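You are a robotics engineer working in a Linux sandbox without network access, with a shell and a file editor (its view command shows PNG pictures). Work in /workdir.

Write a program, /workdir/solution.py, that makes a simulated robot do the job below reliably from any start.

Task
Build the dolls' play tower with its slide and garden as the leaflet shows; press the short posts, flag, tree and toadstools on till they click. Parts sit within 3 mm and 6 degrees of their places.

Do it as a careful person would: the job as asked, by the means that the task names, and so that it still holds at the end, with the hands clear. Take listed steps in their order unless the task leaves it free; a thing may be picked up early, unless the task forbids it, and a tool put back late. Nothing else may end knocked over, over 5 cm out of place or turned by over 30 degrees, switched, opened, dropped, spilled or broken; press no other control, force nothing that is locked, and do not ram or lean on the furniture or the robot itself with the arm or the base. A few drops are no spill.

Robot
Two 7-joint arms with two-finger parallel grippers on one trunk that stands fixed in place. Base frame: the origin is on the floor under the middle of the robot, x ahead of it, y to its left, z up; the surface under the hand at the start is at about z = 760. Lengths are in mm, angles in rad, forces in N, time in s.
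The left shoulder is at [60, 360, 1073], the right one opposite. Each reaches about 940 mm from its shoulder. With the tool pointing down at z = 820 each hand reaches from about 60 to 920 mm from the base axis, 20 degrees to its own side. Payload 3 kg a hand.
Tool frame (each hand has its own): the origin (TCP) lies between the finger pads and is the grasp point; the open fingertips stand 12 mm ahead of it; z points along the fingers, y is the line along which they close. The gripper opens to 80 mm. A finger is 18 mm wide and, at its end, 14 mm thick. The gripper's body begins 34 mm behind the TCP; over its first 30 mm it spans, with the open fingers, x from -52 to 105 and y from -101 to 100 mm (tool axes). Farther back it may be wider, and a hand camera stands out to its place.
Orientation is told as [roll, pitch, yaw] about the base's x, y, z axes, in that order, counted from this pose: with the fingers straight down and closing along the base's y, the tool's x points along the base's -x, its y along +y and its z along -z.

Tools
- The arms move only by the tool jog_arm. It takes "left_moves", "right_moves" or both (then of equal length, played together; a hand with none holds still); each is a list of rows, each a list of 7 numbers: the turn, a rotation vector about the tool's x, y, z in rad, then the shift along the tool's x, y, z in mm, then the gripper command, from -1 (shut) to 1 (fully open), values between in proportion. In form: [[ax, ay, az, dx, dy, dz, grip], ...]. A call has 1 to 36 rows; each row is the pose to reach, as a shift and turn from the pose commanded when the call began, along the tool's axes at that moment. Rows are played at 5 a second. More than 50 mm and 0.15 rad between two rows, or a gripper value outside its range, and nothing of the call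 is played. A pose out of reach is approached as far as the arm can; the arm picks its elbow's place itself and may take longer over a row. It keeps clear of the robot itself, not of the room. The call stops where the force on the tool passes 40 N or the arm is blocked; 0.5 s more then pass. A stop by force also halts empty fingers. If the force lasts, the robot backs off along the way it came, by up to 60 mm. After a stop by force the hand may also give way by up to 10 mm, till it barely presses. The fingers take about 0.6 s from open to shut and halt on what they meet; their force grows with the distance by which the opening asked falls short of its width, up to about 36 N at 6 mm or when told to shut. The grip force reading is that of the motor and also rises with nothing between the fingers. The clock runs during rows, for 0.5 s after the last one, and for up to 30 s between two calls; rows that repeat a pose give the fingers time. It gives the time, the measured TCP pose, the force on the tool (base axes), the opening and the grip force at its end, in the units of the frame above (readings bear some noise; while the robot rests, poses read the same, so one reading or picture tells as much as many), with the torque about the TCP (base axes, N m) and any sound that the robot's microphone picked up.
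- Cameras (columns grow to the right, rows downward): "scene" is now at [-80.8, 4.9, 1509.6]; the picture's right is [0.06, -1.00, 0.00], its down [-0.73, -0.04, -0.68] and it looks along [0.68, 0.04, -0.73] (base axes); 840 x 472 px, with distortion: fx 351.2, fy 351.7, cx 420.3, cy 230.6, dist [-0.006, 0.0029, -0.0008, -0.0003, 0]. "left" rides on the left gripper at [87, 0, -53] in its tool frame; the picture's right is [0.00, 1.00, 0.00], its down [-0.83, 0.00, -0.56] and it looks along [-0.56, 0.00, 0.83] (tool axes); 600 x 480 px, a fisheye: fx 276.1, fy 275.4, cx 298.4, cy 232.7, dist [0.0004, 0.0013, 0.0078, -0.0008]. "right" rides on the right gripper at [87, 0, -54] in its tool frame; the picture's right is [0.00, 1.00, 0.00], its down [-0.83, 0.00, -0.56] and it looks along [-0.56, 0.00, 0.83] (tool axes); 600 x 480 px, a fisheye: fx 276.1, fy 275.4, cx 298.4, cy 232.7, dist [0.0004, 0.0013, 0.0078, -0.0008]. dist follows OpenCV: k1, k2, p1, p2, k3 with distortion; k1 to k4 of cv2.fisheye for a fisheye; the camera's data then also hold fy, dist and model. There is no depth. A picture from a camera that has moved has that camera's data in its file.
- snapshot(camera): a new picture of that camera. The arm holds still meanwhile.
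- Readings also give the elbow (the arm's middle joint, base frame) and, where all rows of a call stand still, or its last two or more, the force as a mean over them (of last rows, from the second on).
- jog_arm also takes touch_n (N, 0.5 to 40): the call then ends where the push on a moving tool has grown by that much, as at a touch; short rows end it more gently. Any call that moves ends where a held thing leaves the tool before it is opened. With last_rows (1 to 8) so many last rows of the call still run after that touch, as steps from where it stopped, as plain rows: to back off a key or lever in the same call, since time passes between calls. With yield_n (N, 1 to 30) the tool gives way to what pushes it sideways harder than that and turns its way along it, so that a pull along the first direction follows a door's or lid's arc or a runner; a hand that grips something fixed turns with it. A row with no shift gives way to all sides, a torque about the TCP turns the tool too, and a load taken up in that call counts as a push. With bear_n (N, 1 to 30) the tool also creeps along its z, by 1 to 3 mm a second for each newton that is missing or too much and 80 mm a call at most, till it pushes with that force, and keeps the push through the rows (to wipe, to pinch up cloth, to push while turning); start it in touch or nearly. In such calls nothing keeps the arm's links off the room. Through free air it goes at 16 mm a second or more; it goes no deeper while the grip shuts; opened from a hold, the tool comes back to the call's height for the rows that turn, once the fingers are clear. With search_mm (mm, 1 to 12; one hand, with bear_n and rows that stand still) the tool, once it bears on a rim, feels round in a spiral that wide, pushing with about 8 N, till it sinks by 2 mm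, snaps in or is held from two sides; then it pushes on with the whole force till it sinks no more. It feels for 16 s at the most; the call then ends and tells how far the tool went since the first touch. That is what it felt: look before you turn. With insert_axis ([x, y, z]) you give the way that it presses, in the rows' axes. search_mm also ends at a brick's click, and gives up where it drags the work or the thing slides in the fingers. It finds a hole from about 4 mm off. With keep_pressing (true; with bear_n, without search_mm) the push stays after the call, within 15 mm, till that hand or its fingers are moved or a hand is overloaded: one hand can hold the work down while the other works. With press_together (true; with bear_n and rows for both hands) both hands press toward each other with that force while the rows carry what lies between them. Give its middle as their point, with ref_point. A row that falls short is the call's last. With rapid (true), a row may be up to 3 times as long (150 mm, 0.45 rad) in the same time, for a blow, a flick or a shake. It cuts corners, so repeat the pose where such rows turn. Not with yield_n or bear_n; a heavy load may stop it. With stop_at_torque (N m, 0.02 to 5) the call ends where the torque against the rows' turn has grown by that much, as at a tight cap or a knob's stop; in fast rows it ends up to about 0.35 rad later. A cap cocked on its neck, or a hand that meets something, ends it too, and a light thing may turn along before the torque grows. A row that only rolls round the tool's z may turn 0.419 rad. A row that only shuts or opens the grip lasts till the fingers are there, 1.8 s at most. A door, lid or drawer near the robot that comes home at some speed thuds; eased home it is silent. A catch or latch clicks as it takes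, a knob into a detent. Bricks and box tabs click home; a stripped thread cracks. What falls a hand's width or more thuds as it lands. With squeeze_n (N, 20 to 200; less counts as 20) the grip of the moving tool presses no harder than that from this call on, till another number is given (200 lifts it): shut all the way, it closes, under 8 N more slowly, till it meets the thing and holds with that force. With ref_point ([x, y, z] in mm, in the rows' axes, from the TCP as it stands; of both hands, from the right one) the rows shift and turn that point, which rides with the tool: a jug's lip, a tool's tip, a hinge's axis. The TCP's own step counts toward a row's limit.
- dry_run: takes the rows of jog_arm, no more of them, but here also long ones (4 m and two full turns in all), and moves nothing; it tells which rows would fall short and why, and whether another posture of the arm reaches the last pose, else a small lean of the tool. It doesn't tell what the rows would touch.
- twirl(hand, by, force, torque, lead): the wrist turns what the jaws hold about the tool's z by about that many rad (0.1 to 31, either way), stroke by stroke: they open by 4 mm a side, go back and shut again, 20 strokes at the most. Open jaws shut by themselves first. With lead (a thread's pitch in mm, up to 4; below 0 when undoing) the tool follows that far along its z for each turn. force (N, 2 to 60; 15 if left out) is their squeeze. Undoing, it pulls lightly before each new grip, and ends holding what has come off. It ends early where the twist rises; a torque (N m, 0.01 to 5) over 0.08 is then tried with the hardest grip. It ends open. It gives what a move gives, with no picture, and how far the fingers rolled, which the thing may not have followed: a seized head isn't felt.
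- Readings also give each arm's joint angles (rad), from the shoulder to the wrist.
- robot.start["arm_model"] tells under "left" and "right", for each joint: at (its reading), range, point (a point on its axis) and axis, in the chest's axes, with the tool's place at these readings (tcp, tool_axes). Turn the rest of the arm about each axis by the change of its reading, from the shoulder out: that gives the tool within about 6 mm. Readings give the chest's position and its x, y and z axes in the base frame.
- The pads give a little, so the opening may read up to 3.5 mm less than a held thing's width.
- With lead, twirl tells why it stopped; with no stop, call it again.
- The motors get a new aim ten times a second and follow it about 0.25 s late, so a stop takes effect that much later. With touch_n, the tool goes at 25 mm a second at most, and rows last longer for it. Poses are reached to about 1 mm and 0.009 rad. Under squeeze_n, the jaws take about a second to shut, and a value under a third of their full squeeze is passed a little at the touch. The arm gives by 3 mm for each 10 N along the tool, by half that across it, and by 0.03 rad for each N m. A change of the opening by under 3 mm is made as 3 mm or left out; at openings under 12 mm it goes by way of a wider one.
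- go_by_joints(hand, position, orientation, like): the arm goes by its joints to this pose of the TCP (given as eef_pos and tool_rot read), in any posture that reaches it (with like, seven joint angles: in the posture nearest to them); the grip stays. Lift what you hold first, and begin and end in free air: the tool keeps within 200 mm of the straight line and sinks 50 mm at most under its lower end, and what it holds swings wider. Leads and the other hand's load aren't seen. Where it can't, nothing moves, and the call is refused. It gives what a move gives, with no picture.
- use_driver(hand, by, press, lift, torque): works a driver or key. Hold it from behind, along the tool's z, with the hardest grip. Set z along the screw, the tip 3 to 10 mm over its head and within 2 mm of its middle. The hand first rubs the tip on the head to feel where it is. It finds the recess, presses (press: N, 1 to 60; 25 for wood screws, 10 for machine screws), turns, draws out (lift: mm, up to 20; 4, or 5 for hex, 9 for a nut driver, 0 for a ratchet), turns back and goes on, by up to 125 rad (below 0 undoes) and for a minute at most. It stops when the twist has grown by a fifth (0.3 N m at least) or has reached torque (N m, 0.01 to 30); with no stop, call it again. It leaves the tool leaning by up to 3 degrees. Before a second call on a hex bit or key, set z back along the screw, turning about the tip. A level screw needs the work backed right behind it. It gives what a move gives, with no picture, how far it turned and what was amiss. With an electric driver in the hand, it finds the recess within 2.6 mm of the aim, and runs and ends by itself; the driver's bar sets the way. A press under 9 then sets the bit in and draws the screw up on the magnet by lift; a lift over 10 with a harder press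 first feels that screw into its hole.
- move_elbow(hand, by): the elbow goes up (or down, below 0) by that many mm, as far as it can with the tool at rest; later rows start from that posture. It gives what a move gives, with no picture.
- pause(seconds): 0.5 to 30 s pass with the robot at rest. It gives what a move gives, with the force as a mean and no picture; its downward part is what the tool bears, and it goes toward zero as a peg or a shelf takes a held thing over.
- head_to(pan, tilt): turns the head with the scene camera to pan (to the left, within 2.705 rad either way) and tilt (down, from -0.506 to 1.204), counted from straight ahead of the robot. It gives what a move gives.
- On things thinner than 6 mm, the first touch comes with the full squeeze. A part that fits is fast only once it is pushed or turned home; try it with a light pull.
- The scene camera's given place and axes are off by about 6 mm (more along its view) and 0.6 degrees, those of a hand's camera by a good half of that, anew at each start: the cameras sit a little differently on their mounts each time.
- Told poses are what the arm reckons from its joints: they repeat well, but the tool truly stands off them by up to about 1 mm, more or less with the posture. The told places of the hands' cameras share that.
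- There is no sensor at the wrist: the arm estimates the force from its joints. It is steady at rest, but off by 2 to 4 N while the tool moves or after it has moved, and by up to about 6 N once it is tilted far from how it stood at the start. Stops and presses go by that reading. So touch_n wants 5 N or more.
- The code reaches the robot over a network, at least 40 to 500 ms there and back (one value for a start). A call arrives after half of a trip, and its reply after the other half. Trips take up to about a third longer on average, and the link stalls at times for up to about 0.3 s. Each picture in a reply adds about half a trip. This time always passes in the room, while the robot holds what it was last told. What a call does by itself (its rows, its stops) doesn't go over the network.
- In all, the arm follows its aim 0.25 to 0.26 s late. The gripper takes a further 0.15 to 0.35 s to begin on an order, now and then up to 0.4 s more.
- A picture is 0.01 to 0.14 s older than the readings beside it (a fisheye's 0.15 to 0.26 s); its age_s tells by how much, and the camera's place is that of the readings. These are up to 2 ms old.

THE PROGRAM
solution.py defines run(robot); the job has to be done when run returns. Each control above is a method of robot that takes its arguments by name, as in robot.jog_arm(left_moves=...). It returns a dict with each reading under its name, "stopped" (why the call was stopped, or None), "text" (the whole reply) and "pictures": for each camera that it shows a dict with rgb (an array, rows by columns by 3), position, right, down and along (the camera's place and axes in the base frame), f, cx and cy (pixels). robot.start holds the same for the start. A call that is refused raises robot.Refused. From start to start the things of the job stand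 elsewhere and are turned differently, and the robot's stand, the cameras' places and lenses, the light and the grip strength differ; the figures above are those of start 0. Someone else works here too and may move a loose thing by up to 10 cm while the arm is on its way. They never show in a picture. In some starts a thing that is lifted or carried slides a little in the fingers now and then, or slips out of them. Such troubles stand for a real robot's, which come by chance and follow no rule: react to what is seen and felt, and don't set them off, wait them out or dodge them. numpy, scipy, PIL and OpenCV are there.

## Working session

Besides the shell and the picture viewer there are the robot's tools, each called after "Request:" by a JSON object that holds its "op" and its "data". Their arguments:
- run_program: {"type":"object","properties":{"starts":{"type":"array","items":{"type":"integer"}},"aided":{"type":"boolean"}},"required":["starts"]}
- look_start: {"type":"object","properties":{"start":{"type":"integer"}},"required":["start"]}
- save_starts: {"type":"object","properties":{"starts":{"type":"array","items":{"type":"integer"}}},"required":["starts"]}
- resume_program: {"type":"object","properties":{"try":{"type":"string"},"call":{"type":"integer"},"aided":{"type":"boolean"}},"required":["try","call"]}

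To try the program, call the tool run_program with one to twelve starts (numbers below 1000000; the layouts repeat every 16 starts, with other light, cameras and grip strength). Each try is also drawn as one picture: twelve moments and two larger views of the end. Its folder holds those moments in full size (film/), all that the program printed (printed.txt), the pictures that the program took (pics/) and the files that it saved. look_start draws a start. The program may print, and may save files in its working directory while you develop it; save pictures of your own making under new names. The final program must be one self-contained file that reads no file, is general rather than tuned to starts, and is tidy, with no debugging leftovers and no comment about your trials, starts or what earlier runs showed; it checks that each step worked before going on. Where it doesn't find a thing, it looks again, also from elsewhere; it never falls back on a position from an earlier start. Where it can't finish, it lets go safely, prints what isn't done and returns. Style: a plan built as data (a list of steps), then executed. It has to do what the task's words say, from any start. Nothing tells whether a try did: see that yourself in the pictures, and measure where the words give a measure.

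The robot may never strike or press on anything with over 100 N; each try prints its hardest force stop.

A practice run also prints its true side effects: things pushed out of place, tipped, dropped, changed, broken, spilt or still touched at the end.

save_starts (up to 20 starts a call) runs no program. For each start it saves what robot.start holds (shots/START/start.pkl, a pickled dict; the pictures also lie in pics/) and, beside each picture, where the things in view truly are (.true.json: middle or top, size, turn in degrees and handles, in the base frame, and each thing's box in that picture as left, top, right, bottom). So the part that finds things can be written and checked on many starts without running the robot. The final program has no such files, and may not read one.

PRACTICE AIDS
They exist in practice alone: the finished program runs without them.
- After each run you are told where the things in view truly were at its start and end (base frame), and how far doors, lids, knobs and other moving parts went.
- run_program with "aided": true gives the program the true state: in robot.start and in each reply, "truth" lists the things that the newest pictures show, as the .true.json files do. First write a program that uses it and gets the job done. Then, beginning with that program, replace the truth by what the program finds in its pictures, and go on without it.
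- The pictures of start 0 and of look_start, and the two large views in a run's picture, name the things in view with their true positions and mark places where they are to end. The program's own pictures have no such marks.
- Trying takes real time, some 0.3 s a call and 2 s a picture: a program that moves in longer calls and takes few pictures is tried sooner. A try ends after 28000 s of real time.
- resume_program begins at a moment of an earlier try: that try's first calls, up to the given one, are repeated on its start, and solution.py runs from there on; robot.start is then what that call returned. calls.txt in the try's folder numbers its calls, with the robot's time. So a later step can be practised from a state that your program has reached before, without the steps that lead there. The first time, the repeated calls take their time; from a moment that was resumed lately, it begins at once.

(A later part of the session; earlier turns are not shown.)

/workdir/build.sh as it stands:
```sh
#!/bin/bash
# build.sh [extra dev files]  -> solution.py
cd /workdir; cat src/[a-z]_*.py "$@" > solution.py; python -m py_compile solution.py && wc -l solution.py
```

```bash
cd /workdir; cat src/f_planner.py
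```

```text
# ---------------------------------------------------------------------------
# Choosing grips and ways
# ---------------------------------------------------------------------------

# The least gap that each of the hand's boxes keeps from other things.
BOX_GAPS = np.array([1.5, 2, 2, 3, 4, 4, 5, 5, 6, 8], np.float32)
# By how much those gaps may be cut where there is no other way.
SQUEEZE = 1.3
FOREARM_RADIUS = 70.0
GREATEST_LEAN = 74 * DEG
TILTS = [0] + [sign * tilt for tilt in [*range(8, 57, 8), *range(60, 73, 4), 80, 90, *range(100, 175, 8)] for sign in (1, -1)] + [180]
# How far back along its fingers the hand stops to look before it takes a part and after it has let go.
STAND_OFF = shift(z=-45)
# How far a part rises plumb once it is free of what held it.
LIFT = 14.0
# By how much a part may lean more or less than planned when it is let go.
TOPPLE_MARGIN = 7 * DEG


def box_gaps(boxes, points):
    """The distance from each box, mirrored in y, to the nearest of the points."""
    points = points[(points[:, 2] < 45) & (np.abs(points[:, :2]) < 145).all(1)]
    x, y, z = points[:, 0], np.abs(points[:, 1]), points[:, 2]
    squares = sum(np.maximum(np.maximum(boxes[:, 0, k, None] - along, along - boxes[:, 1, k, None]), 0) ** 2
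                  for k, along in enumerate((x, y, z)))
    return np.sqrt(squares.min(1, initial=900))


def in_frame(pose, points):
    return (points - pose[:3, 3].astype(np.float32)) @ pose[:3, :3].astype(np.float32)


@cache
def swept_boxes(opening, closing=0.0):
    """The hand's boxes with all the room that they pass through on the way in, and as each finger closes by so much."""
    boxes = hand_boxes(opening).copy()
    boxes[:, 0, 2] = -400
    boxes[:3, 0, 1] -= closing
    return boxes


@cache
def hand_corners(opening):
    corners = np.array([box(*corners.T) for corners in hand_boxes(opening)])
    return np.concatenate([corners, corners * [1, -1, 1]], axis=1)


@dataclass(eq=False)
class Grip:
    pinch: Pinch
    frame: np.ndarray         # at the pinch, with y from pad to pad, in the part's frame
    tool: np.ndarray          # in the part's frame
    opening: float
    cost: float


@cache
def grips(kind):
    """The ways in which the hand fits round a kind of part, simplest first."""
    found = []
    for pinch in kind.pinches:
        for yaw in pinch.yaws:
            for tilt in [tilt for tilt in TILTS if pinch.tilts[0] <= abs(tilt) <= pinch.tilts[1]]:
                for rank, back in enumerate(pinch.backs):
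                    frame = shift(*pinch.point) @ turn(z=yaw * DEG)
                    tool = frame @ turn(y=tilt * DEG) @ FINGERS_DOWN @ shift(-pinch.corner * np.sign(tilt), 0, -back)
                    cost = pinch.cost + 0.6 * rank + min((tilt / 25) ** 2, 2 + abs(tilt) / 20)
                    grip = Grip(pinch, frame, tool, max(pinch.width + 11, 15.0), cost)
                    points = in_frame(tool, kind.solid.surface.astype(np.float32))
                    if (box_gaps(swept_boxes(grip.opening), points).min() > 1
                            and box_gaps(hand_boxes(pinch.width + 1)[1:], points).min() > 0.5):
                        found.append(grip)
    return sorted(found, key=lambda grip: grip.cost)


def presses(kind):
    """The ways in which the fingertips can stand just over a kind of part to press on it."""
    height, opening = kind.head
    pinch = Pinch((0, 0, height), opening)
    frames = [shift(z=height + 5) @ turn(z=yaw) for yaw in (0, math.pi)]
    return [Grip(pinch, frame, frame @ turn(y=tilt * DEG) @ FINGERS_DOWN @ shift(z=-12), opening, (tilt / 8) ** 2)
            for frame in frames for tilt in TILTS[:7]]


@dataclass
class Reach:
    """One hand's way to hold a part where it lies, or where it is to lie."""
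    arm: Arm
    grip: Grip
    part: np.ndarray
    tool: np.ndarray
    cost: float


@dataclass
class Move:
    """A part's way from where it lies to its seat, or to where it is set aside."""
    part: Thing
    take: Reach
    put: Reach
    cost: float
    travel: float             # how deep the part goes into what takes it
    step: Step = None


class Planner:
    """Judges poses and ways of the hands among the things on the table, leaving out those that are handled."""

    def __init__(self, table, *handled, ahead=()):
        self.table = table
        self.points = table.obstacles(handled, ahead)
        self.crops, self.known = {}, {}

    def near(self, pose):
        """The obstacles and the clutter that a hand at about this pose could touch."""
        cell = tuple((pose[:3, 3] / 20).round())
        if cell not in self.crops:
            middle = np.array(cell) * 20
            self.crops[cell] = [points[(np.linalg.norm(points[:, :2] - middle[:2], axis=1) < 300) & (points[:, 2] > middle[2] - 90)]
                                for points in (self.points, self.table.clutter)]
        return self.crops[cell]

    def room(self, arm, pose, opening, swept=False):
        """By how much the hand and forearm stay clear of the kit and the surface, and of the clutter."""
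        boxes = swept_boxes(opening, 4.0) if swept else hand_boxes(opening)
        corners = apply(pose, hand_corners(opening))
        above = (corners[..., 2] - self.table.floor(corners)).min(1) - BOX_GAPS
        if above.min() < -SQUEEZE:
            return float(above.min()), 0.0
        forearm = arm.forearm(pose).astype(np.float32)
        rooms = []
        for points in self.near(pose):
            high = points[points[:, 2] > forearm[:, 2].min() - FOREARM_RADIUS - 25]
            to_forearm = np.linalg.norm(high[:, None] - forearm, axis=2).min(initial=forearm[:, 2].min() - self.table.height - 30)
            rooms.append(min((box_gaps(boxes, in_frame(pose, points)) - BOX_GAPS).min(), to_forearm - FOREARM_RADIUS))
        return float(min(rooms[0], above[2:].min(), above[:2].min() if above[:2].min() < 0 else math.inf)), float(rooms[1])

    def overhang(self, pose, opening):
        """How far the hand stands out low over the part of the table where other things are."""
        corners = apply(pose, hand_corners(opening)).reshape(-1, 3)
        lowness = np.clip((self.table.height + 270 - corners[:, 2]) / 120, 0, 1)
        return float(max((self.table.beyond_work(corners) * lowness).max(), 0))

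    def strain(self, arm, pose, opening, lift, bound):
        """How awkward a pose is from which the hand rises straight by lift; infinite if that is over bound."""
        raised = shift(z=lift) @ pose
        if not all(map(arm.reaches, (pose, raised, pose @ STAND_OFF))):
            return math.inf
        spin = arm.spin(pose)
        cost = ((max(abs(arm.stretch(raised) - 490) - 160, 0) / 40) ** 2 + 0.05 * abs(spin)
                + 3 * max(1 - min(spin - SPIN_RANGE[0], SPIN_RANGE[1] - spin) / 0.4, 0) ** 2
                + (max(self.overhang(pose, opening) - 20, 0) / 45) ** 2 + (max(-pose[2, 0] - 0.55, 0) / 0.07) ** 2
                + (max(ARM_GAP + 70 - arm.gap_to_other(pose), 0) / 35) ** 2
                + sum(3.0 for bad in arm.failures if distance(pose, bad) < 15 and angle_between(pose, bad) < 0.2))
        for at in (pose, raised):
            if cost >= bound:
                return math.inf
            room, to_clutter = self.room(arm, at, opening, swept=True)
            if room < -SQUEEZE:
                return math.inf
            cost += 0.5 * (max(7 - room, 0) / 4) ** 2 + 12 * max(-room, 0) + (max(12 - to_clutter, 0) / 4) ** 2
        return cost if cost < bound else math.inf

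    def reach(self, arm, grip, kind, pose, lift, bound=math.inf, taking=False):
        """The least awkward way to hold a part at a pose with this grip, or None."""
        key = arm, grip, pose.tobytes(), lift
        best, tried = self.known.get(key, (None, 0.0))
        if not best and tried < bound:
            tried, cant = bound, grip.pinch.cant * DEG * taking
            if not kind.folds and lean(pose) > 0.1:
                pose = pose @ turn(z=math.atan2(pose[2, 1], pose[2, 0]))
            for askew in (0, cant, -cant) if cant else (0,):
                for alike in [alike for alike in kind.turns if (pose @ alike @ grip.tool)[2, 2] < -math.cos(GREATEST_LEAN)]:
                    tool, extra = pose @ alike @ grip.tool @ turn(x=askew), 3.0 * (askew != 0)
                    cost = extra + self.strain(arm, tool, grip.opening, lift, (best.cost if best else bound) - extra)
                    if cost < math.inf:
                        best = Reach(arm, grip, pose @ alike, tool, cost)
            self.known[key] = best, tried
        return best if best and best.cost < bound else None

    def transfer(self, arms, part, target, travel, bound):
        """The best move under a bound of cost that brings a part to a pose in one grip, or None."""
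        best, lift = None, self.table.depth(part) + LIFT
        for grip in grips(part.kind):
            for arm in arms:
                take = self.reach(arm, grip, part.kind, part.pose, lift, bound - grip.cost, taking=True)
                put = take and self.reach(arm, grip, part.kind, target, travel + LIFT, bound - grip.cost - take.cost)
                if put:
                    best = Move(part, take, put, grip.cost + take.cost + put.cost, travel)
                    bound = best.cost
        return best

    def lay_outs(self, arms, part):
        """Yields moves that lay a part on the bare table, first those after which it rests most nearly upright."""
        kind, options = part.kind, {}
        for grip in grips(kind):
            for arm in arms:
                take = self.reach(arm, grip, kind, part.pose, self.table.depth(part) + LIFT, taking=True)
                for tilt in np.arange(-32, 66, 4) * DEG if take else []:
                    attitude = turn(y=-tilt) @ FINGERS_DOWN @ inverse(grip.tool)
                    options.setdefault(tuple(attitude[2, :3].round(2)), []).append((take, attitude))
        ranked = []
        for alike in options.values():
            leans = [lean(kind.toppled(turn(y=off) @ alike[0][1])) for off in (-TOPPLE_MARGIN, TOPPLE_MARGIN)]
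            fall = abs(lean(alike[0][1]) - max(leans))
            ranked += [(take.cost + take.grip.cost + 12 * max(leans) + 6 * fall, take, attitude) for take, attitude in alike]
        for merit, take, attitude in sorted(ranked, key=lambda option: option[0]):
            arm, grip, moves = take.arm, take.grip, []
            for cost, spot in self.table.free_spots(part)[:4]:
                for yaw in np.arange(8) * math.pi / 4:
                    pose = shift(*spot) @ turn(z=yaw) @ kind.grounded(attitude)
                    strain = self.strain(arm, pose @ grip.tool, grip.opening, LIFT, 12)
                    if strain < math.inf:
                        moves.append(Move(part, take, Reach(arm, grip, pose, pose @ grip.tool, strain), merit + cost + strain, 0.0))
            yield from sorted(moves, key=lambda move: move.cost)[:4]

    def grab(self, arms, part):
        """A way to get any portion of a part between the pads, so that it is drawn into line as they shut, or None."""
        points = apply(part.pose, part.kind.solid.surface).astype(np.float32)
        low, high, centre = points.min(0), points.max(0), points.mean(0)
        step, options = max(part.kind.solid.radius / 5, 7), []
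        levels = {max(low[2] + 2, high[2] - depth) for depth in (36, 20, 8)}
        for yaw, tilt, level in product(np.arange(0, 360, 15) * DEG, np.array([-26, 0, 18, 32, 44]) * DEG, levels):
            attitude = turn(z=yaw) @ turn(y=-tilt) @ FINGERS_DOWN
            height = level - apply(attitude, hand_corners(0)[0])[:, 2].min()
            for x, y in product(*(np.arange(low[k] - 28, high[k] + 29, step) for k in (0, 1))):
                tool = shift(x, y, height) @ attitude
                local = in_frame(tool, points)
                across = local[(np.abs(local[:, 0]) < 9) & (np.abs(local[:, 2] - 2.5) < 9.5)]
                for opening in (30.0, 55.0, FULL_OPENING):
                    between = across[np.abs(across[:, 1]) < opening / 2]
                    if (len(between) > 15 and (np.ptp(between[:, :2], axis=0) > (10, 3)).all()
                            and box_gaps(swept_boxes(opening), local).min() > 2.5):
                        middle = between.mean(0)
                        cost = (np.ptp(between[:, 1]) / 8 + abs(middle[0]) / 2 + abs(middle[1]) / 6 + max(middle[2] - 4, 0) / 2
                                + np.linalg.norm(apply(tool, middle) - centre) / 15)
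                        options.append((cost, tool, opening))
                        break
        best, bound = None, 40.0
        for (cost, tool, opening), arm in product(sorted(options, key=lambda option: option[0]), arms):
            strain = self.strain(arm, tool, opening, LIFT, bound - cost) if cost < bound else math.inf
            if strain < math.inf and all(self.room(arm, tool, shut)[0] > 0 for shut in range(0, int(opening), 20)):
                held = inverse(part.pose) @ tool
                best, bound = Reach(arm, Grip(None, held, held, opening, cost), part.pose, tool, strain), cost + strain
        return best

    @cached_property
    def tree(self):
        return cKDTree(np.vstack([self.points, self.table.clutter]))

    def least_room(self, arm, poses, opening, load):
        """The least room along the poses for the hand and for its load, given as points in the tool's frame."""
        least = math.inf
        for pose in poses:
            least = min(least, *self.room(arm, pose, opening))
            if load is not None:
                points = apply(pose, load)
                least = min(least, self.tree.query(points, distance_upper_bound=30)[0].min() - 2,
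                            (points[:, 2] - self.table.floor(points)).min())
        return least

    def way_up(self, arm, pose, height, opening, load=None):
        """Waypoints from a pose up to a height, plumb or back along the fingers."""
        rise = max(height - pose[2, 3], 0)
        ways = []
        for direction in (UP, -pose[:3, 2])[::1 if load is not None else -1]:
            poses = [shift(*direction * part / direction[2]) @ pose for part in np.linspace(0, rise, int(rise / 12) + 2)]
            way = [within for within in poses if arm.reaches(within)][-1:] + [arm.drawn_in(poses[-1])] * (not arm.reaches(poses[-1]))
            room = self.least_room(arm, arm.through([pose] + way, 12)[1:], opening, load) - 50 * (not arm.reaches(way[-1]))
            ways.append((room, way))
            if room > 3:
                break
        return max(ways, key=lambda pair: pair[0])[1]

    def way_out(self, arm, pose, rise, opening, load=None):
        """Waypoints from a pose up by rise or more, to where there is room all round."""
        for height in pose[2, 3] + rise + np.arange(0, 76, 15):
            way = self.way_up(arm, pose, height, opening, load)
            if self.least_room(arm, way[-1:], opening, load) > 10:
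                break
        return way

    def route(self, arm, goal, opening, load=None):
        """Waypoints up from where the hand is, across and down to the goal."""
        lowest = max(arm.pose[2, 3], goal[2, 3])
        for height in np.arange(lowest, max(lowest + 1, self.table.height + 480), 20):
            up, down = (self.way_up(arm, end, height, opening, load) for end in (arm.pose, goal))
            corners = [up[-1], arm.drawn_in(up[-1]), arm.drawn_in(down[-1]), down[-1]]
            across = arm.through(corners, 25)
            overhangs = [self.overhang(pose, opening) for pose in across]
            if (max(overhangs) < max(overhangs[0], overhangs[-1], 25) + 10 and all(map(arm.reaches, across[1:]))
                    and all(self.least_room(arm, [pose], opening, load) > 16 for pose in across)):
                return up + corners[1:3] + down[::-1] + [goal]
        raise Trouble("there is no free way for the hand")
```

```bash
cd /workdir; cat src/g_survey.py src/i_builder.py
```

```text
# ---------------------------------------------------------------------------
# Moving about and looking
# ---------------------------------------------------------------------------

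# Views round a place: the spin and tilt of the hand (degrees) and the camera's distance.
CALIBRATION_VIEWS = [(0, 0, 260), (75, 25, 215), (0, -18, 290), (-85, 5, 250), (-170, 32, 200), (-170, 0, 250)]
SEARCH_VIEWS = [(75, 0, 210), (0, 5, 210), (-85, 0, 210), (-170, 10, 210)]
# Where the hands look out from, ahead and to their own side: at first, and if that was not enough.
LOOKOUTS = [[(540, 330), (620, 110)], [(760, 330), (420, 200)]]
TRAY_COUNT = 2
# The pictures tell the table's height no better than this; within it, the told height holds.
HEIGHT_DOUBT = 3.5
# How far the tool may truly stand from its told pose.
POSTURE_SLACK = (0.6, 0.6, 0.6, 0.0015, 0.0015, 0.0015)


class Surveyor:
    """Moves the hands freely and keeps the table's state up to date."""

    def __init__(self, robot):
        self.arms = [Arm(robot, "left"), Arm(robot, "right")]
        self.table = Table()
        self.hold = None

    def upright(self, arm, x, y, height):
        """The pose with the fingers down at a height above the table, as nearly as the arm reaches."""
        return arm.drawn_in(arm.posed(np.array([x, y, self.table.height + height]), -UP, 0.0))

    def travel(self, arm, goal):
        """Takes a hand, with what it holds, to a pose in free air."""
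        hold = self.hold
        arm.raise_elbow()
        if hold and hold.arm is arm:
            arm.move(Planner(self.table, hold.part).route(arm, goal, hold.width, hold.load), 30)
        else:
            arm.move(Planner(self.table).route(arm, goal, arm.opening), 38)
        arm.raise_elbow()

    def look(self, arm):
        view = arm.look()
        if self.hold:
            self.hold.part.pose = self.hold.pose
        return view

    def glance(self, arm, pose):
        """A view from a pose, or from as near to it as the hand gets."""
        planner = Planner(self.table)
        for _ in range(12):
            if min(planner.room(arm, pose, FULL_OPENING)) > 20 + 40 * bool(self.hold):
                break
            pose = arm.drawn_in(shift(z=20) @ pose)
        with suppress(Trouble):
            self.travel(arm, pose)
        return self.look(arm)

    def look_round(self, arm, place, outlooks):
        self.call_up(arm)
        return [self.glance(arm, arm.outlook(place, away, spin * DEG, tilt * DEG)) for spin, tilt, away in outlooks]

    def park(self, arm):
        rest = self.upright(arm, PARKED_HAND[0], arm.side * PARKED_HAND[1], 340)
        if distance(arm.pose, rest) > 20:
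            self.travel(arm, rest)

    def call_up(self, arm):
        """Gets the other hand out of the way."""
        for other in self.arms:
            if other is not arm:
                self.park(other)

    def nearest_arm(self, place):
        return self.hold.arm if self.hold else min(self.arms, key=lambda arm: np.linalg.norm(arm.shoulder - place))

    def find_bases(self):
        """Finds the plate and the trays; gives the views that were taken."""
        table, views = self.table, []
        for lookouts in LOOKOUTS:
            for x, y in lookouts:
                for arm in sorted(self.arms, key=lambda arm: -abs(arm.pose[1, 3])):
                    if abs(y) < 250:
                        self.call_up(arm)
                    views.append(self.glance(arm, self.upright(arm, x, arm.side * y, 330)))
            table.plate = next((Thing(PLATE, pose) for pose, _ in table.search(views, PLATE)), None)
            table.trays = []
            for pose, _ in islice(table.search(views, TRAY), TRAY_COUNT):
                table.trays.append(Thing(TRAY, pose))
            if table.plate and len(table.trays) == TRAY_COUNT:
                break
        if not table.plate:
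            raise Trouble("the plate is not to be seen")
        return views

    def calibrate(self, arm, views):
        """Finds how the camera really sits on the hand, from the finger pads and the plate in these views."""
        table = self.table
        for leeway, reaches in ((3.0, (20, 12, 6, 3)), (0.02, (4, 3, 2))):
            plate, mount = table.level(table.plate.pose), arm.mount
            sights = table.sights(views, PLATE, plate)
            pads = [(view, pad, "dark", []) for view in views for pad in OPEN_PADS]

            def poses_at(values):
                camera, moved = arm.camera @ mount @ nudge(values[:6]), varied(PLATE, plate, values[6:12])
                slack = dict(zip(views, values[12:].reshape(-1, 6)))
                seen = {view: inverse(view.tool @ nudge(slack[view]) @ camera) @ moved for view in views}
                return [seen[sight[0]] for sight in sights] + [inverse(camera)] * len(pads)

            sigmas = (3, 3, 4, 0.007, 0.007, 0.007) + (8, 8, leeway, 0.001, 0.001, 0.05) + POSTURE_SLACK * len(views)
            result = fit(sights + pads, poses_at, sigmas, reaches)
            if result.share < 0.65:
                raise Trouble("the views of the plate do not agree")
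            arm.mount = mount @ nudge(result.values[:6])
            table.plate.pose = varied(PLATE, plate, result.values[6:12])
            if abs(result.values[8]) > HEIGHT_DOUBT:
                table.height = table.plate.pose[2, 3]
        trace(arm.name, arm.mount[:3, 3], rotation_vector(arm.mount) / DEG, round(result.share, 2), table.plate.pose[:3, 3])

    def view_tray(self, arm, tray):
        x, y = tray.middle[:2]
        return [self.glance(arm, self.upright(arm, x + ahead, y + arm.side * outward, height))
                for ahead, outward, height in ((-100, -30, 220), (-30, 110, 290), (120, 90, 290), (90, -40, 220))]

    def take_stock(self, views, allowed):
        """Adds the parts of the kit that are still missing, where the views show them."""
        for kind, count in KIT:
            missing = count - sum(part.kind is kind for part in self.table.parts)
            for pose, _ in islice(self.table.search(views, kind, allowed), missing):
                self.table.parts.append(Thing(kind, pose))

    def survey(self):
        """Finds the plate, the trays, the parts and what stands round them."""
        table = self.table
        views, tray_views = self.find_bases(), {}
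        for arm in self.arms:
            views += self.look_round(arm, table.plate.middle, CALIBRATION_VIEWS)
            self.calibrate(arm, views[-len(CALIBRATION_VIEWS):])
            for tray in table.trays:
                if tray.middle[1] * arm.side > 0:
                    tray_views[tray] = self.view_tray(arm, tray)
        for tray, seen in tray_views.items():
            table.measure_tray(seen, tray)
            self.take_stock(seen, lambda points: tray.outside(points) < 5)
            views += seen
        table.map_clutter(views)
        table.map_bare_spots(views)
        table.holders = [(part.kind, part.pose) for part in table.parts if part.kind.holder]
        for kind, count in KIT:
            missing = count - sum(part.kind is kind for part in table.parts)
            table.parts += [Thing(kind, shift(*table.plate.middle[:2], 0), lost=True) for _ in range(missing)]

    def prepare(self):
        """Surveys the table, afresh if the views do not agree."""
        for attempts_left in (2, 1, 0):
            try:
                return self.survey()
            except Trouble as trouble:
                if not attempts_left:
                    raise
                print(f"survey: {trouble}")
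                self.table = Table()

    def search_at(self, place):
        views = self.look_round(self.nearest_arm(place), place, SEARCH_VIEWS)
        for view in views:
            view.single_out_white()
        for tray in self.table.trays:
            if tray.outside(place) < 40:
                self.table.measure_tray(views, tray)
        return views

    def seek(self, thing, place, tried):
        """Looks for a lost thing round a place, and more closely where there is a sign of it. Gives the views if it is found."""
        table = self.table
        views = self.search_at(place)
        pose, result = table.fitted(views, thing.kind, thing.pose, without=thing)
        if result.sure and table.accept(thing, pose, result):
            trace("still there", thing.kind.name)
            return views
        if thing is table.plate:
            return any(table.accept(thing, *found) for found in table.search(views, PLATE)) and views
        if thing.kind is not RAILING:
            for pose, result in table.search(views, thing.kind, around(place, 200), without=thing):
                if result.sure and result.share > 0.75 and table.accept(thing, pose, result):
                    trace("upright", thing.kind.name, pose[:3, 3], round(result.share, 2))
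                    return views
        for spot in table.clues(views, thing, place):
            if all(np.linalg.norm(spot - other) > 15 for other in tried):
                tried.append(spot)
                close = views if np.linalg.norm((spot - place)[:2]) < 45 else self.search_at(spot)
                if table.locate(close, thing, spot):
                    return close
        return None

    def find(self, thing):
        """Looks for a lost thing round its last place, then over the rest of the work."""
        table, tried = self.table, []
        sides = [table.plate.middle + offset for offset in ([-220, 170, 0], [-220, -170, 0], [130, 0, 0])]
        places = [base.middle for base in table.trays + [table.plate]] + sides
        thing.searches += 1
        for x, y, _ in [thing.middle] + sorted(places, key=lambda place: np.linalg.norm(place - thing.middle)):
            views = self.seek(thing, np.array([x, y, table.height + 20]), tried)
            if views:
                with suppress(Changed):
                    table.review(views[1], self.others(thing))
                return

    def others(self, *without):
        """The things on the table, but for these and what is held."""
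        return [thing for thing in self.table.things if thing not in without and not (self.hold and thing is self.hold.part)]


# ---------------------------------------------------------------------------
# Carrying out the plan
# ---------------------------------------------------------------------------

DETOUR_COST = 3.5
AWKWARD_COST, WORST_COST = 35.0, 60.0
ATTEMPTS = 16
REPAIRS = 2
OVERVIEWS = [(0, -10, 260), (75, 0, 260), (-85, 0, 260), (-170, 5, 260)]


class Stuck(Exception):
    """The job cannot go on."""


class Builder(Handler):
    """Chooses the moves for each step and sees them through."""

    def loose(self, kind=None):
        return [part for part in self.table.parts if not (part.step or part.lost) and kind in (None, part.kind)]

    def in_the_way(self, step):
        return [part for part in self.others() if part in self.loose() and self.table.blocks(part, step)]

    def next_step(self, kind):
        return next(step for step in self.open_steps() if step.kind is kind)

    def open_steps(self):
        return [step for step in PLAN if not any(part.step is step for part in self.table.parts)]

    def set_aside(self, part, bound, away_from=None):
        """The best move that stands a part where it can be taken to its seat later, or None."""
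        table, best, steps, step = self.table, None, self.open_steps(), self.next_step(part.kind)
        now, later = Planner(table, part), Planner(table, part, ahead=steps[:steps.index(step)])
        for cost, stand, depth in table.stands(part):
            if distance(stand, part.pose) < 15 or (away_from is not None and distance(stand, away_from) < 140):
                continue
            move = now.transfer(self.arms, part, stand, depth, bound - cost)
            onward = move and later.transfer(self.arms, Thing(part.kind, stand), table.seat(step), step.travel,
                                             bound - cost - move.cost)
            if onward:
                best = move
                best.cost = bound = cost + move.cost + onward.cost
        return best

    def forward(self, part, step, bound):
        """The best move that brings a part to its seat, or else to a stand on the way there, or None."""
        move = Planner(self.table, part).transfer(self.arms, part, self.table.seat(step), step.travel, bound)
        if move:
            move.step, bound = step, move.cost
        return bound > DETOUR_COST and self.set_aside(part, bound - DETOUR_COST) or move

    def make_way(self, part, step, bound):
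        """The best move that sets aside another part which is in the way of this one, or None."""
        best, seat = None, self.table.seat(step)
        for other in self.loose():
            if other is not part and min(distance(other.pose, part.pose), distance(other.pose, seat)) < 140:
                freed = Planner(self.table, part, other).transfer(self.arms, part, seat, step.travel, bound)
                move = freed and self.set_aside(other, bound - freed.cost, part.pose)
                if move:
                    best = move
                    best.cost = bound = move.cost + freed.cost
        return best

    def lay_out(self, part, step):
        """The move that lays a part in the open, righted as far as may be and so that it can be taken on, or None."""
        planner = Planner(self.table, part)
        moves = list(islice(planner.lay_outs(self.arms, part), 8))
        for move in moves:
            rest = shift(*apply(move.put.part, part.kind.solid.middle)[:2], self.table.height) @ part.kind.toppled(move.put.part)
            if self.forward(Thing(part.kind, rest), step, AWKWARD_COST):
                return move
        if moves:
            return moves[0]
        take = planner.grab(self.arms, part)
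        if take:
            return Move(part, take, None, take.cost, 0.0)
        gaps = {other: part.kind.solid.gap(apply(inverse(part.pose) @ other.pose, other.kind.solid.surface)).min()
                for other in self.loose() if other is not part}
        neighbours = sorted((other for other in gaps if gaps[other] < 40), key=gaps.get)
        return next(filter(None, (self.set_aside(other, WORST_COST, part.pose) for other in neighbours)), None)

    def next_move(self, step):
        """The move that does the step, or one that leads up to it."""
        best, bound, parts = None, WORST_COST, self.in_the_way(step)
        for part in parts:
            if len(parts) > 1 or part.kind is not step.kind:
                move = self.set_aside(part, AWKWARD_COST, self.table.seat(step)) or self.lay_out(part, self.next_step(part.kind))
                if move:
                    return move
        parts = [part for part in parts if part.kind is step.kind] or self.loose(step.kind)
        for plan, extra in ((self.forward, 0), (self.make_way, DETOUR_COST)):
            for part in parts:
                move = bound > extra and plan(part, step, bound - extra)
                if move:
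                    best, bound = move, move.cost + (0 if move.step else DETOUR_COST)
        for part in parts:
            if bound > AWKWARD_COST and (not best or lean(part.pose) > 0.1 and not part.laid_out):
                best = self.lay_out(part, step) or best
        if not best:
            for part in parts:
                part.lost = True
            raise Trouble("no hand can bring the part to its place")
        return best

    def onward_move(self, step):
        """The move that brings the held part to its seat or else aside, in the grip that it has now, or None."""
        table, hold = self.table, self.hold
        part, best, bound = hold.part, None, WORST_COST
        goals = [(DETOUR_COST + 6 + cost, stand, depth, None) for cost, stand, depth in table.stands(part) if hold.setbacks < HOPELESS]
        if part.kind is step.kind and hold.setbacks < HOPELESS - 1 and not self.in_the_way(step):
            goals.insert(0, (0.0, table.seat(step), step.travel, step))
        planner, grip = Planner(table, part), replace(hold.grip, tool=inverse(hold.inside))
        for cost, goal, travel, its_step in goals:
            put = planner.reach(hold.arm, grip, part.kind, goal, travel + LIFT, bound - cost)
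            if put:
                bound = cost + put.cost
                best = Move(part, None, put, bound, travel, its_step)
        return best

    def find_lost(self, kind):
        """Looks once for each thing that has gone missing, and again for those that are needed now."""
        for thing in sorted(self.table.things, key=lambda thing: (thing.kind is not PLATE, thing.kind is not kind)):
            needed = thing.kind is PLATE or (thing.kind is kind and not self.loose(kind))
            while thing.lost and (thing.kind is PLATE or not self.hold) and thing.searches < (2 if needed else 1):
                self.find(thing)
        if self.table.plate.lost or not (self.hold or self.loose(kind)):
            raise Stuck(f"the {PLATE.name if self.table.plate.lost else kind.name} is not to be found")

    def advance(self, step):
        """Does the next thing that the step needs."""
        self.find_lost(step.kind)
        seated = [part for part in self.loose(step.kind) if self.table.sits(part, step)]
        if self.hold:
            move = self.onward_move(step)
            trace("=>", move and move.step and move.step.name, move and round(move.cost, 1))
            self.place(move) if move else self.lay_down()
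        elif not seated:
            move = self.next_move(step)
            trace("==", move.part.kind.name, move.step and move.step.name, move.take.arm.name, round(math.acos(-move.take.tool[2, 2]) / DEG), move.put and round(math.acos(-move.put.tool[2, 2]) / DEG), move.put and move.take.grip.pinch.point, round(move.cost, 1))
            self.pick(move.part, move.take) if move.put else self.snatch(move.part, move.take)
            self.lift()
            self.place(move) if move.put else self.lay_down()
        else:
            part = seated[0]
            for _ in range(2):
                if step.clicks and not part.clicked:
                    self.press_home(part, step)
            part.step, part.pose = step, aligned(part.kind, self.table.seat(step), part.pose)
        self.aim = None

    def carry_out(self, step):
        for _ in range(ATTEMPTS):
            if step not in self.open_steps():
                return
            try:
                self.advance(step)
            except Trouble as trouble:
                print(f"{step.name}: {trouble}")
                trace("TROUBLE", trouble)
                with suppress(Trouble):
                    self.recover(trouble)
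        if step in self.open_steps():
            raise Stuck(f"{step.name} did not work")

    def inspect(self):
        """Looks at the tower from all round and opens again the steps whose parts are out of place and within reach."""
        table = self.table
        middle = table.plate.middle + 70 * UP
        arm = self.nearest_arm(middle)
        views = self.look_round(arm, middle, OVERVIEWS)
        built = [part for part in table.parts if part.step]
        covered = [SANDPIT] + [part.step.host for part in built]
        with suppress(Changed):
            for part, sits in self.verdicts(views, [(part, part.step) for part in built if part.kind not in covered]).items():
                if not sits:
                    with suppress(Trouble):
                        self.check_seat(part, part.step, arm, views)

    def build(self):
        """Carries out the plan, going back to any step that an inspection opens again."""
        for count, step in enumerate(PLAN, 1):
            self.carry_out(step)
            for _ in range(REPAIRS * step.inspected):
                self.inspect()
                undone = [step for step in self.open_steps() if step in PLAN[:count]]
                if not undone:
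                    break
                for again in undone:
                    self.carry_out(again)

    def finish(self):
        """Lets go of what is held and takes the hands clear."""
        with suppress(Trouble):
            if self.hold:
                self.lay_down()
        for arm in sorted(self.arms, key=lambda arm: -abs(arm.pose[1, 3])):
            with suppress(Trouble):
                self.park(arm)


def run(robot):
    builder = Builder(robot)
    try:
        builder.prepare()
        builder.build()
    except (Trouble, Stuck) as trouble:
        print(f"Stopped: {trouble}")
    builder.finish()
    undone = [step.name for step in builder.open_steps()]
    print(f"Not done: {', '.join(undone)}" if undone else "The play tower is built.")
```

```bash
cd /workdir; cat src/h_hands.py
```

```text
# ---------------------------------------------------------------------------
# Taking a part and setting it down
# ---------------------------------------------------------------------------

# How far a part may sit from its pose in the hand: as taken, after it has sunk or swung too, and with the fingers open.
AS_TAKEN = (1, 0.7, 0.8, 0.01, 0.012, 0.03)
SUNK = (1.5, 0.7, 8, 0.01, 0.02, 0.03)
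SWUNG = (3, 0.7, 6, 0.02, 0.25, 0.05)
CLINGING = (5, 5, 3, 0.03, 0.03, 0.03)
SWINGS = [(0, 0, z, 0, angle, 0) for z in (0, -10) for angle in (0, 0.35, -0.35, 0.7, -0.7)]
# How far the plate, and the parts that take another, may show from their poses.
PLATE_SEEN = (4, 4, 0.5, 0.002, 0.002, 0.03)
HOST_SEEN = (1.5, 1.5, 0.5, 0.004, 0.004, 0.02)
# Places to try round a seat: toward the camera, where it judges worst, and across.
PECKS = [(0, 0, 0)] + [(sign * x, sign * y, 0) for x, y in ((1.8, 0), (0.9, 1.4), (0.9, -1.4), (3.6, 0), (0, 2.8), (2.7, 1.4),
                                                            (2.7, -1.4), (1.8, 2.8), (1.8, -2.8)) for sign in (1, -1)]
IN_SEAT = 3.5
CLICK_FORCES = (18, 27, 33)
# After so many setbacks in one grip, a part is just laid down.
HOPELESS = 4
CLOSE_VIEWS = [(75, 0, 170), (0, 0, 170), (-85, 5, 170), (-170, 5, 170)]


@dataclass
class Hold:
    """A part between the fingers."""
    arm: Arm
    part: Thing
    grip: Grip
    inside: np.ndarray        # the part's pose in the tool's frame
    taken: np.ndarray         # that pose when it was taken, or when it was last seen to have slid
    setbacks: int = 0

    @property
    def pose(self):
        return self.arm.pose @ self.inside

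    @property
    def width(self):
        return self.grip.pinch.width

    @property
    def load(self):
        return apply(self.inside, self.part.kind.solid.surface[::3])

    @property
    def firm(self):
        """Whether the fingers still stand as far apart as the part is wide."""
        return self.arm.width > max(self.width - 4, 0.5 * self.width)

    def tool_for(self, seat, height):
        """The tool's pose at which the part stands at a height over a seat."""
        return shift(z=height) @ aligned(self.part.kind, seat, self.pose) @ inverse(self.inside)


class Handler(Surveyor):
    """Picks and places parts under the eye of the hand's camera."""

    aim = None                # the reach that a hand is on its way to

    def approach(self, part, reach):
        """Brings the open hand to a part, measuring on the way where it lies."""
        table, arm, self.aim = self.table, reach.arm, reach
        part.pose = reach.part
        relative = inverse(part.pose) @ reach.tool
        self.call_up(arm)
        arm.opening = reach.grip.opening
        ready = reach.tool @ STAND_OFF
        way = Planner(table).way_out(arm, ready, 60, arm.opening)
        self.travel(arm, way.pop())
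        views = [self.look(arm)]
        table.review(views[-1], table.things)
        arm.ease(way + [part.pose @ relative @ STAND_OFF])
        views.append(self.look(arm))
        table.review(views[-1], [part])
        pose, result = table.fitted(views, part.kind, part.pose, (3, 3, 0.6, 0.003, 0.003, 0.1), (6, 3, 2), part)
        trace("part", result.values.round(2), round(result.share, 2), round(result.filled, 2), round(result.matched))
        if result.good:
            part.pose = aligned(part.kind, pose, reach.part)
        elif result.filled < 0.35 or len(part.missed_from) < 2:
            part.miss(views[-1])
            part.lost = True
            raise Trouble(f"the {part.kind.name} does not show clearly")
        part.missed_from.clear()
        tool = part.pose @ relative
        arm.ease([tool @ shift(z=-36), tool], 8)

    def pick(self, part, take):
        arm, grip = take.arm, take.grip
        self.approach(part, take)
        arm.grip(0)
        if abs(arm.width + 0.5 - grip.pinch.width) > min(3.5, 0.6 * grip.pinch.width):
            raise Trouble(f"the fingers shut to {arm.width:.1f} mm")
        x, _, z = apply(inverse(arm.pose) @ part.pose, grip.pinch.point) - apply(inverse(grip.tool), grip.pinch.point)
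        inside = shift(x, 0, z) @ inverse(grip.tool)
        self.hold, part.clicked, part.laid_out = Hold(arm, part, grip, inside, inside), False, False

    def snatch(self, part, take):
        """Takes a part by whatever comes between the pads, which serves only to lay it down elsewhere."""
        arm = take.arm
        self.approach(part, take)
        arm.grip(0)
        if arm.width < 1.5:
            raise Trouble("the fingers shut on nothing")
        inside = inverse(arm.pose) @ part.pose
        self.hold = Hold(arm, part, replace(take.grip, pinch=Pinch((0, 0, 0), arm.width + 0.5)), inside, inside, HOPELESS)

    def lift(self):
        hold = self.hold
        hold.part.pose = hold.pose
        hold.arm.ease([shift(z=self.table.depth(hold.part) + LIFT) @ hold.arm.pose], 8)

    def inspect_hold(self, view):
        """Measures how the part sits between the fingers."""
        hold, kind = self.hold, self.hold.part.kind
        to_camera = inverse(view.pose) @ view.tool
        sights = self.table.sights([view], kind, view.tool @ hold.inside, hold.part)

        def inside(values):
            return hold.taken @ hold.grip.frame @ nudge(values) @ inverse(hold.grip.frame)

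        def fitted(sigmas, reaches, start=None):
            return fit(sights, lambda values: [to_camera @ inside(values)] * len(sights), sigmas, reaches, start, 0.6)

        result = firm = fitted(AS_TAKEN, (6, 3, 2))
        for sigmas, start in [(SUNK, None)] + [(SWUNG, start) for start in SWINGS]:
            if start is None or not result.sure and (kind is not RAILING or not result.good):
                other = fitted(sigmas, (30, 14, 6, 3, 2), start)
                if (other.against(result.values) > 8 + 2 * result.against(other.values)
                        and other.share > max(result.share - 0.03, min(2 * firm.share, 0.55)) and other.filled > result.filled - 0.1):
                    result = other
        trace("hold", *[f"{r.values[:3].round(1)} {(r.values[3:] / DEG).round(1)} {r.share:.2f} {r.filled:.2f} {r.matched:.0f}" for r in [firm] + [result] * (result is not firm)], "SLID" * (result is not firm))
        if not hold.firm or result.share < 0.28:
            raise Trouble("the part is not seen between the fingers")
        hold.inside = inside(result.values)
        if result is not firm:
            hold.taken = hold.inside
        hold.part.pose = hold.pose

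    def measure_plate(self, views):
        """Brings the plate's pose up to date. Gives the shift by which the views show it off that level pose."""
        table = self.table
        table.review(views[-1], [table.plate])
        pose, result = table.fitted(views, PLATE, table.plate.pose, PLATE_SEEN, (10, 5, 3, 2))
        trace("plate", result.values[:3], result.values[3:] / DEG, round(result.share, 2), round(result.matched))
        if not result.good and result.sought > 80 and table.plate.miss(views[-1]):
            raise Changed("the plate is not where it was")
        if not result.good or result.sought < 80:
            return np.eye(4)
        table.move_plate(pose)
        return pose @ inverse(table.plate.pose)

    def find_seat(self, views, step):
        """Where the part has to go, as the plate and the parts that take it show in the views."""
        table = self.table
        seat = self.measure_plate(views) @ table.seat(step)
        sights, poses = [], []
        for host in table.parts:
            if host.step and host.kind is step.host:
                found = table.sights(views, host.kind, host.pose, host)
                sights += found
                poses += [inverse(table.seat(step)) @ host.pose] * len(found)
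        if not sights:
            return seat

        def poses_at(values):
            return [inverse(sight[0].pose) @ seat @ nudge(values) @ pose for sight, pose in zip(sights, poses)]

        result = fit(sights, poses_at, HOST_SEEN, (10, 6, 3, 2))
        trace("host", result.values[:3], result.values[3:] / DEG, round(result.share, 2), round(result.matched))
        return seat @ nudge(result.values)

    def carry(self, move):
        """Brings the held part to just over its goal, measuring both on the way. Gives the goal's pose."""
        hold, step, self.aim = self.hold, move.step, move.put
        arm, kind, travel = hold.arm, hold.part.kind, move.travel
        ready = shift(z=travel + LIFT) @ move.put.tool
        way = Planner(self.table, hold.part).way_out(arm, ready, 35, hold.width, hold.load)
        self.travel(arm, way[-1])
        views, goal = [], move.put.part
        for height in (None, travel + LIFT, travel + 4):
            if height:
                arm.ease([hold.tool_for(goal, height)], 12)
            views = views[-1:] + [self.look(arm)]
            self.inspect_hold(views[-1])
            if not height:
                self.table.review(views[-1], self.others())
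            if step:
                goal = self.find_seat(views, step)
            trace("off", (hold.pose - goal)[:3, 3], round(offset_between(kind, goal, hold.pose)[1] / DEG, 1))
            tool = hold.tool_for(goal, 0)
            if not arm.reaches(tool) or Planner(self.table, hold.part).room(arm, tool, hold.grip.opening)[0] < -2:
                raise Changed("the part has slid, so that the hand has no room")
        return goal

    def line_up(self, seat, height):
        """Brings the held part exactly over a seat, coming down to it each time so that the joints rest alike."""
        hold = self.hold
        for _ in range(3):
            goal = hold.tool_for(seat, height)
            if np.linalg.norm((hold.pose - seat)[:2, 3]) < 0.35 and angle_between(goal, hold.arm.pose) < 0.007:
                break
            hold.arm.move([shift(z=5) @ goal, goal], 10)
        trace("lined", (hold.pose - seat)[:3, 3], round(angle_between(goal, hold.arm.pose) / DEG, 1))

    def sink(self, seat):
        """Lowers the held part till it touches. Gives its height over the seat."""
        hold = self.hold
        hold.arm.push(-UP * (max((hold.pose - seat)[2, 3], 0) + 6), 6)
        trace("sunk", (hold.pose - seat)[:3, 3], hold.arm.force)
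        return (hold.pose - seat)[2, 3]

    def feel(self, seat, radius):
        """Lets the held part, which is in touch, feel round for its way in. Gives its height over the seat."""
        arm = self.hold.arm
        arm.play([arm.pose] * 2, bear_n=10, search_mm=radius, insert_axis=[float(v) for v in -arm.pose[2, :3]])
        trace("search", radius, (self.hold.pose - seat)[:3, 3], arm.reply["stopped"])
        return self.sink(seat)

    def insert(self, seat, travel):
        """Lets the held part down into its seat; where it meets a rim, tries round about and then feels for it."""
        arm, lowest, highest = self.hold.arm, math.inf, travel
        across = turn(z=heading(arm.pose))
        for peck in PECKS:
            self.line_up(shift(*apply(across, peck)) @ seat, travel + 4)
            height = self.sink(seat)
            highest = max(highest, height)
            home = IN_SEAT + min(highest - travel, 4)
            if home < height < lowest - 0.4:
                lowest = height
                arm.press(12)
                height = self.sink(seat)
                if home < height < highest - 1.2:
                    height = self.feel(seat, 2)
            if height < home:
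                return
        self.line_up(seat, travel + 4)
        if self.sink(seat) > home and self.feel(seat, 5) > home:
            raise Trouble("the part does not go in")

    def click(self, arm, heard_before):
        """Presses harder and harder till a click is heard. Tells whether one was."""
        for force in CLICK_FORCES:
            if arm.clicks == heard_before:
                z0 = arm.pose[2, 3]; trace("press", force)
                arm.press(force)
                trace("pressed", round(arm.pose[2, 3] - z0, 1), arm.force)
        return arm.clicks > heard_before

    def centre(self, step):
        """Shifts the seated part, and with it the loose posts under it, to stand plumb over its place on the plate."""
        arm, error = self.hold.arm, (self.table.seat(step) - self.hold.pose)[:3, 3] * [1, 1, 0]
        if np.linalg.norm(error) > 1:
            arm.push(error * min(2.5 / np.linalg.norm(error), 1), 6)
            trace("centred", error, (self.table.seat(step) - self.hold.pose)[:3, 3])

    def release(self):
        """Opens the fingers and draws them back; if the part comes along, grips it again. Gives a view from there."""
        hold, self.hold = self.hold, None
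        arm, part = hold.arm, hold.part
        arm.grip(hold.grip.opening)
        arm.ease([arm.pose @ STAND_OFF])
        view = self.look(arm)
        _, stayed = self.table.fitted([view], part.kind, part.pose, SEATED, without=part)
        _, came = self.table.fitted([view], part.kind, hold.pose, CLINGING, (24, 12, 6, 3, 2), part)
        trace("released", *[f"{r.share:.2f} {r.filled:.2f} {r.matched:.0f}" for r in (stayed, came)])
        if came.good and came.score > stayed.score and not part.clicked:
            arm.grip(0)
            if hold.firm:
                self.hold = hold
                raise Changed(f"the {part.kind.name} clings to a finger")
            arm.grip(hold.grip.opening)
        return view

    def place(self, move):
        hold, step = self.hold, move.step
        arm, part = hold.arm, hold.part
        goal, heard_before = self.carry(move), arm.clicks
        if move.travel:
            self.insert(goal, move.travel)
        else:
            self.sink(goal)
        if step and step.clicks:
            part.clicked = self.click(arm, heard_before)
        elif step:
            arm.press(9)
        if step and step.sways:
            self.centre(step)
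        part.pose, part.doubt = aligned(part.kind, goal, hold.pose), 2.0
        view = self.release()
        if step:
            self.check_seat(part, step, arm, [view, self.look_across(arm, part)])
        elif lean(goal) > 0.01:
            part.lost = part.laid_out = True
        else:
            self.table.review(view, [part])

    def verdicts(self, views, placed):
        """Measures the (part, step) pairs that should be in their seats. Tells for each part in view whether it is."""
        table, found = self.table, {}
        offset = self.measure_plate(views)
        for part, step in placed:
            seat = aligned(part.kind, table.seat(step), part.pose)
            _, result = table.fitted(views, part.kind, offset @ seat, SEATED, (14, 8, 4, 2), part)
            trace("placed", step.name, result.values[:3], result.values[3:] / DEG, round(result.share, 2), round(result.filled, 2), round(result.matched), "plate", table.plate.pose[:3, 3])
            shows = result.good or part.clicked and result.filled > 0.6
            if result.sought > 60:
                found[part] = table.sits(replace(part, pose=varied(part.kind, seat, result.values), lost=not shows), step)
        return found

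    def check_seat(self, part, step, arm, views):
        """Makes sure that a part sits in its seat: by these views, or else by more from all round."""
        table = self.table
        part.pose = aligned(part.kind, table.seat(step), part.pose)
        first = self.verdicts(views, [(part, step)]).get(part)
        if not first:
            views = self.look_round(arm, part.middle, CLOSE_VIEWS)
            if not self.verdicts(views, [(part, step)]).get(part, first is None):
                pose, result = table.fitted(views, part.kind, part.pose, ANYHOW, (16, 8, 4, 2), part)
                part.step, part.pose, part.lost = None, pose, not result.good
                raise Trouble(f"the {part.kind.name} does not sit in its place")
        part.pose = aligned(part.kind, table.seat(step), part.pose)

    def look_across(self, arm, part):
        """A view of a part that the hand has just left, from a quarter turn round."""
        spin = arm.spin(arm.pose) / DEG
        return self.look_round(arm, part.middle, [(spin - math.copysign(85, spin + 45), 5, 170)])[0]

    def press_home(self, part, step):
        """Presses with the fingertips on a part that stands in its seat but has not clicked."""
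        planner = Planner(self.table, part)
        reaches = [planner.reach(arm, grip, part.kind, part.pose, LIFT) for arm in self.arms for grip in presses(part.kind)]
        reach = min(filter(None, reaches), key=lambda reach: reach.cost + reach.grip.cost, default=None)
        if not reach:
            raise Trouble(f"no hand can press on the {part.kind.name}")
        arm, heard_before = reach.arm, reach.arm.clicks
        self.approach(part, reach)
        arm.push(-UP * 14, 6)
        part.clicked = self.click(arm, heard_before)
        arm.ease([arm.pose @ STAND_OFF])
        self.check_seat(part, step, arm, [self.look(arm), self.look_across(arm, part)])

    def lay_down(self):
        """Lays the held part on a bare piece of the table, leaning the hand where that helps to right it."""
        hold, table = self.hold, self.table
        arm, part = hold.arm, hold.part
        planner, held = Planner(table, part), np.vstack([hold.load, *hand_corners(hold.width)])
        options = []
        for tilt in np.arange(-30, 61, 15) * DEG:
            attitude = turn(y=-tilt) @ FINGERS_DOWN
            lowest = apply(attitude, held)[:, 2].min()
            fall = apply(attitude, hold.load)[:, 2].min() - lowest
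            merit = 8 * lean(part.kind.toppled(attitude @ hold.inside)) + fall / 4 + abs(tilt)
            for (cost, spot), yaw in product(table.free_spots(part)[:5], np.arange(8) * math.pi / 4):
                pose = turn(z=yaw) @ attitude
                pose[:3, 3] = spot - [*apply(pose @ hold.inside, part.kind.solid.middle)[:2], lowest - 5]
                options.append((merit + cost + planner.strain(arm, pose, hold.grip.opening, 50, math.inf), pose))
        cost, pose = min(options, key=lambda option: option[0], default=(math.inf, None))
        if cost < math.inf:
            self.travel(arm, shift(z=50) @ pose)
        arm.touch(arm.path([shift(z=table.height - 10 - apply(arm.pose, held)[:, 2].min()) @ arm.pose], 3.0), 6)
        part.pose, part.lost, part.laid_out = hold.pose, True, False
        self.release()

    def recover(self, trouble):
        """Brings the hand that was at work into a safe state and sees what has become of the things near it."""
        hold, aim, self.aim = self.hold, self.aim, None
        if aim and not isinstance(trouble, Changed) and LEFT_THE_TOOL not in str(trouble):
            aim.arm.failures.append(aim.tool)
            if hold:
                hold.setbacks += 1
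        if hold:
            hold.arm.grip(0)
            if hold.firm:
                self.lift()
                return
            self.hold, part = None, hold.part
            part.pose, part.lost = shift(z=self.table.height - hold.pose[2, 3]) @ hold.pose, True
        if aim:
            arm = aim.arm
            arm.grip(aim.grip.opening)
            if min(Planner(self.table).room(arm, arm.pose, arm.opening)) < 12:
                arm.ease([arm.pose @ STAND_OFF])
            self.table.review(self.look(arm), self.others())
```

```bash
cd /workdir; ./build.sh dev/rec.py; cat dev/rec.py; cat dev/clean.py
```

```text
2561 solution.py
# dev only: records replies for replay, saves the state at each step for resuming
import pickle as _pk, traceback as _tb, time as _tm, os as _os, json as _js
np.set_printoptions(precision=2,suppress=True,linewidth=200)
_R=[None]
_LOG=open('trace.txt','w')
def trace(*a): print(f'[{_R[0].base+len(_R[0].log)}]' if _R[0] else '',*a,file=_LOG,flush=True)
class _Rec:
    def __init__(s,r): s._r=r; s.start=r.start; s.Refused=r.Refused; s.log=[]; s.base=0
    def __getattr__(s,name):
        f=getattr(s._r,name)
        def call(**kw):
            try: rep=f(**kw)
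            except s.Refused as e:
                s.log.append((name,kw,('refused',str(e)))); trace('REFUSED',name,e); raise
            d=dict(rep)
            if d.get('pictures'): d['pictures']={c:{**p,'rgb':cv2.imencode('.jpg',np.asarray(p['rgb']),[1,98,cv2.IMWRITE_JPEG_SAMPLING_FACTOR,cv2.IMWRITE_JPEG_SAMPLING_FACTOR_444])[1]} for c,p in d['pictures'].items()}
            s.log.append((name,kw,d)); return rep
        return call
_KINDS={k.name:k for k in [k for k,_ in KIT]+[TRAY,PLATE]}
class _P(_pk.Pickler):
    def persistent_id(s,o):
        if isinstance(o,Kind): return ('kind',o.name)
        if isinstance(o,Step) and any(o is x for x in PLAN): return ('step',o.name)
        if isinstance(o,_Rec): return ('robot',0)
        if isinstance(o,type) and globals().get(o.__name__) is o and o.__module__==Kind.__module__: return ('cls',o.__name__)
class _U(_pk.Unpickler):
    def persistent_load(s,p):
        return {'kind':lambda n:_KINDS[n],'step':lambda n:[x for x in PLAN if x.name==n][0],'robot':lambda n:_R[0],'cls':lambda n:globals()[n]}[p[0]](p[1])
_run=run; _carry=Builder.carry_out
_CFG=_js.load(open('/workdir/dev/cfg.json'))
class _Stop(BaseException): pass
def _saving(self,step,*a):
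    n=_R[0].base+len(_R[0].log)
    if step.name==_CFG.get('until'): raise _Stop()
    with open(f'state_{n}.pkl','wb') as f: _P(f).dump(self.__dict__)
    trace('state',step.name); return _carry(self,step,*a)
Builder.carry_out=_saving
def run(robot):
    r=_R[0]=_Rec(robot); t=_tm.time()
    try:
        if robot.start.get('clock',1)>0.5 and _CFG.get('state'):
            r.base=int(_CFG['state'].split('state_')[1].split('.')[0])
            def init(self,robot):
                self.__dict__.update(_U(open(_CFG['state'],'rb')).load())
                for a in self.arms:
                    a.robot=robot
                    if a.name+'_eef_pos' in robot.start: a._read(robot.start)
            Builder.__init__=init; Builder.prepare=lambda self:None
            def skipping(self,step,*a):
                if not any(p.step is step for p in self.table.parts): return _saving(self,step,*a)
            Builder.carry_out=skipping
        _run(r)
    except _Stop: pass
    except Exception as e: trace(_tb.format_exc()); print(repr(e))
    finally:
        _pk.dump((robot.start,r.log),open('rec.pkl','wb')); print('calls',len(r.log),'real s',round(_tm.time()-t),'cpu s',round(_tm.process_time()))
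"""writes the tidy single file: the sources without their trace calls"""
import ast,glob,re,sys
out=''
for f in sorted(glob.glob('/workdir/src/[a-z]_*.py')):
    s=open(f).read()
    lines=s.split('\n'); drop=set()
    def is_trace(n): return isinstance(n,ast.Expr) and isinstance(n.value,ast.Call) and getattr(n.value.func,'id','')=='trace'
    for n in ast.walk(ast.parse(s)):
        if is_trace(n) or isinstance(n,ast.If) and not n.orelse and all(map(is_trace,n.body)):
            drop|=set(range(n.lineno-1,n.end_lineno))
    out+='\n'.join(l for k,l in enumerate(lines) if k not in drop and not l.endswith('# dev'))
out=out.rstrip('\n')+'\n'
assert 'trace' not in out
compile(out,'x','exec')
open(sys.argv[1] if len(sys.argv)>1 else '/workdir/solution.py','w').write(out); print(out.count('\n'),'lines')
```

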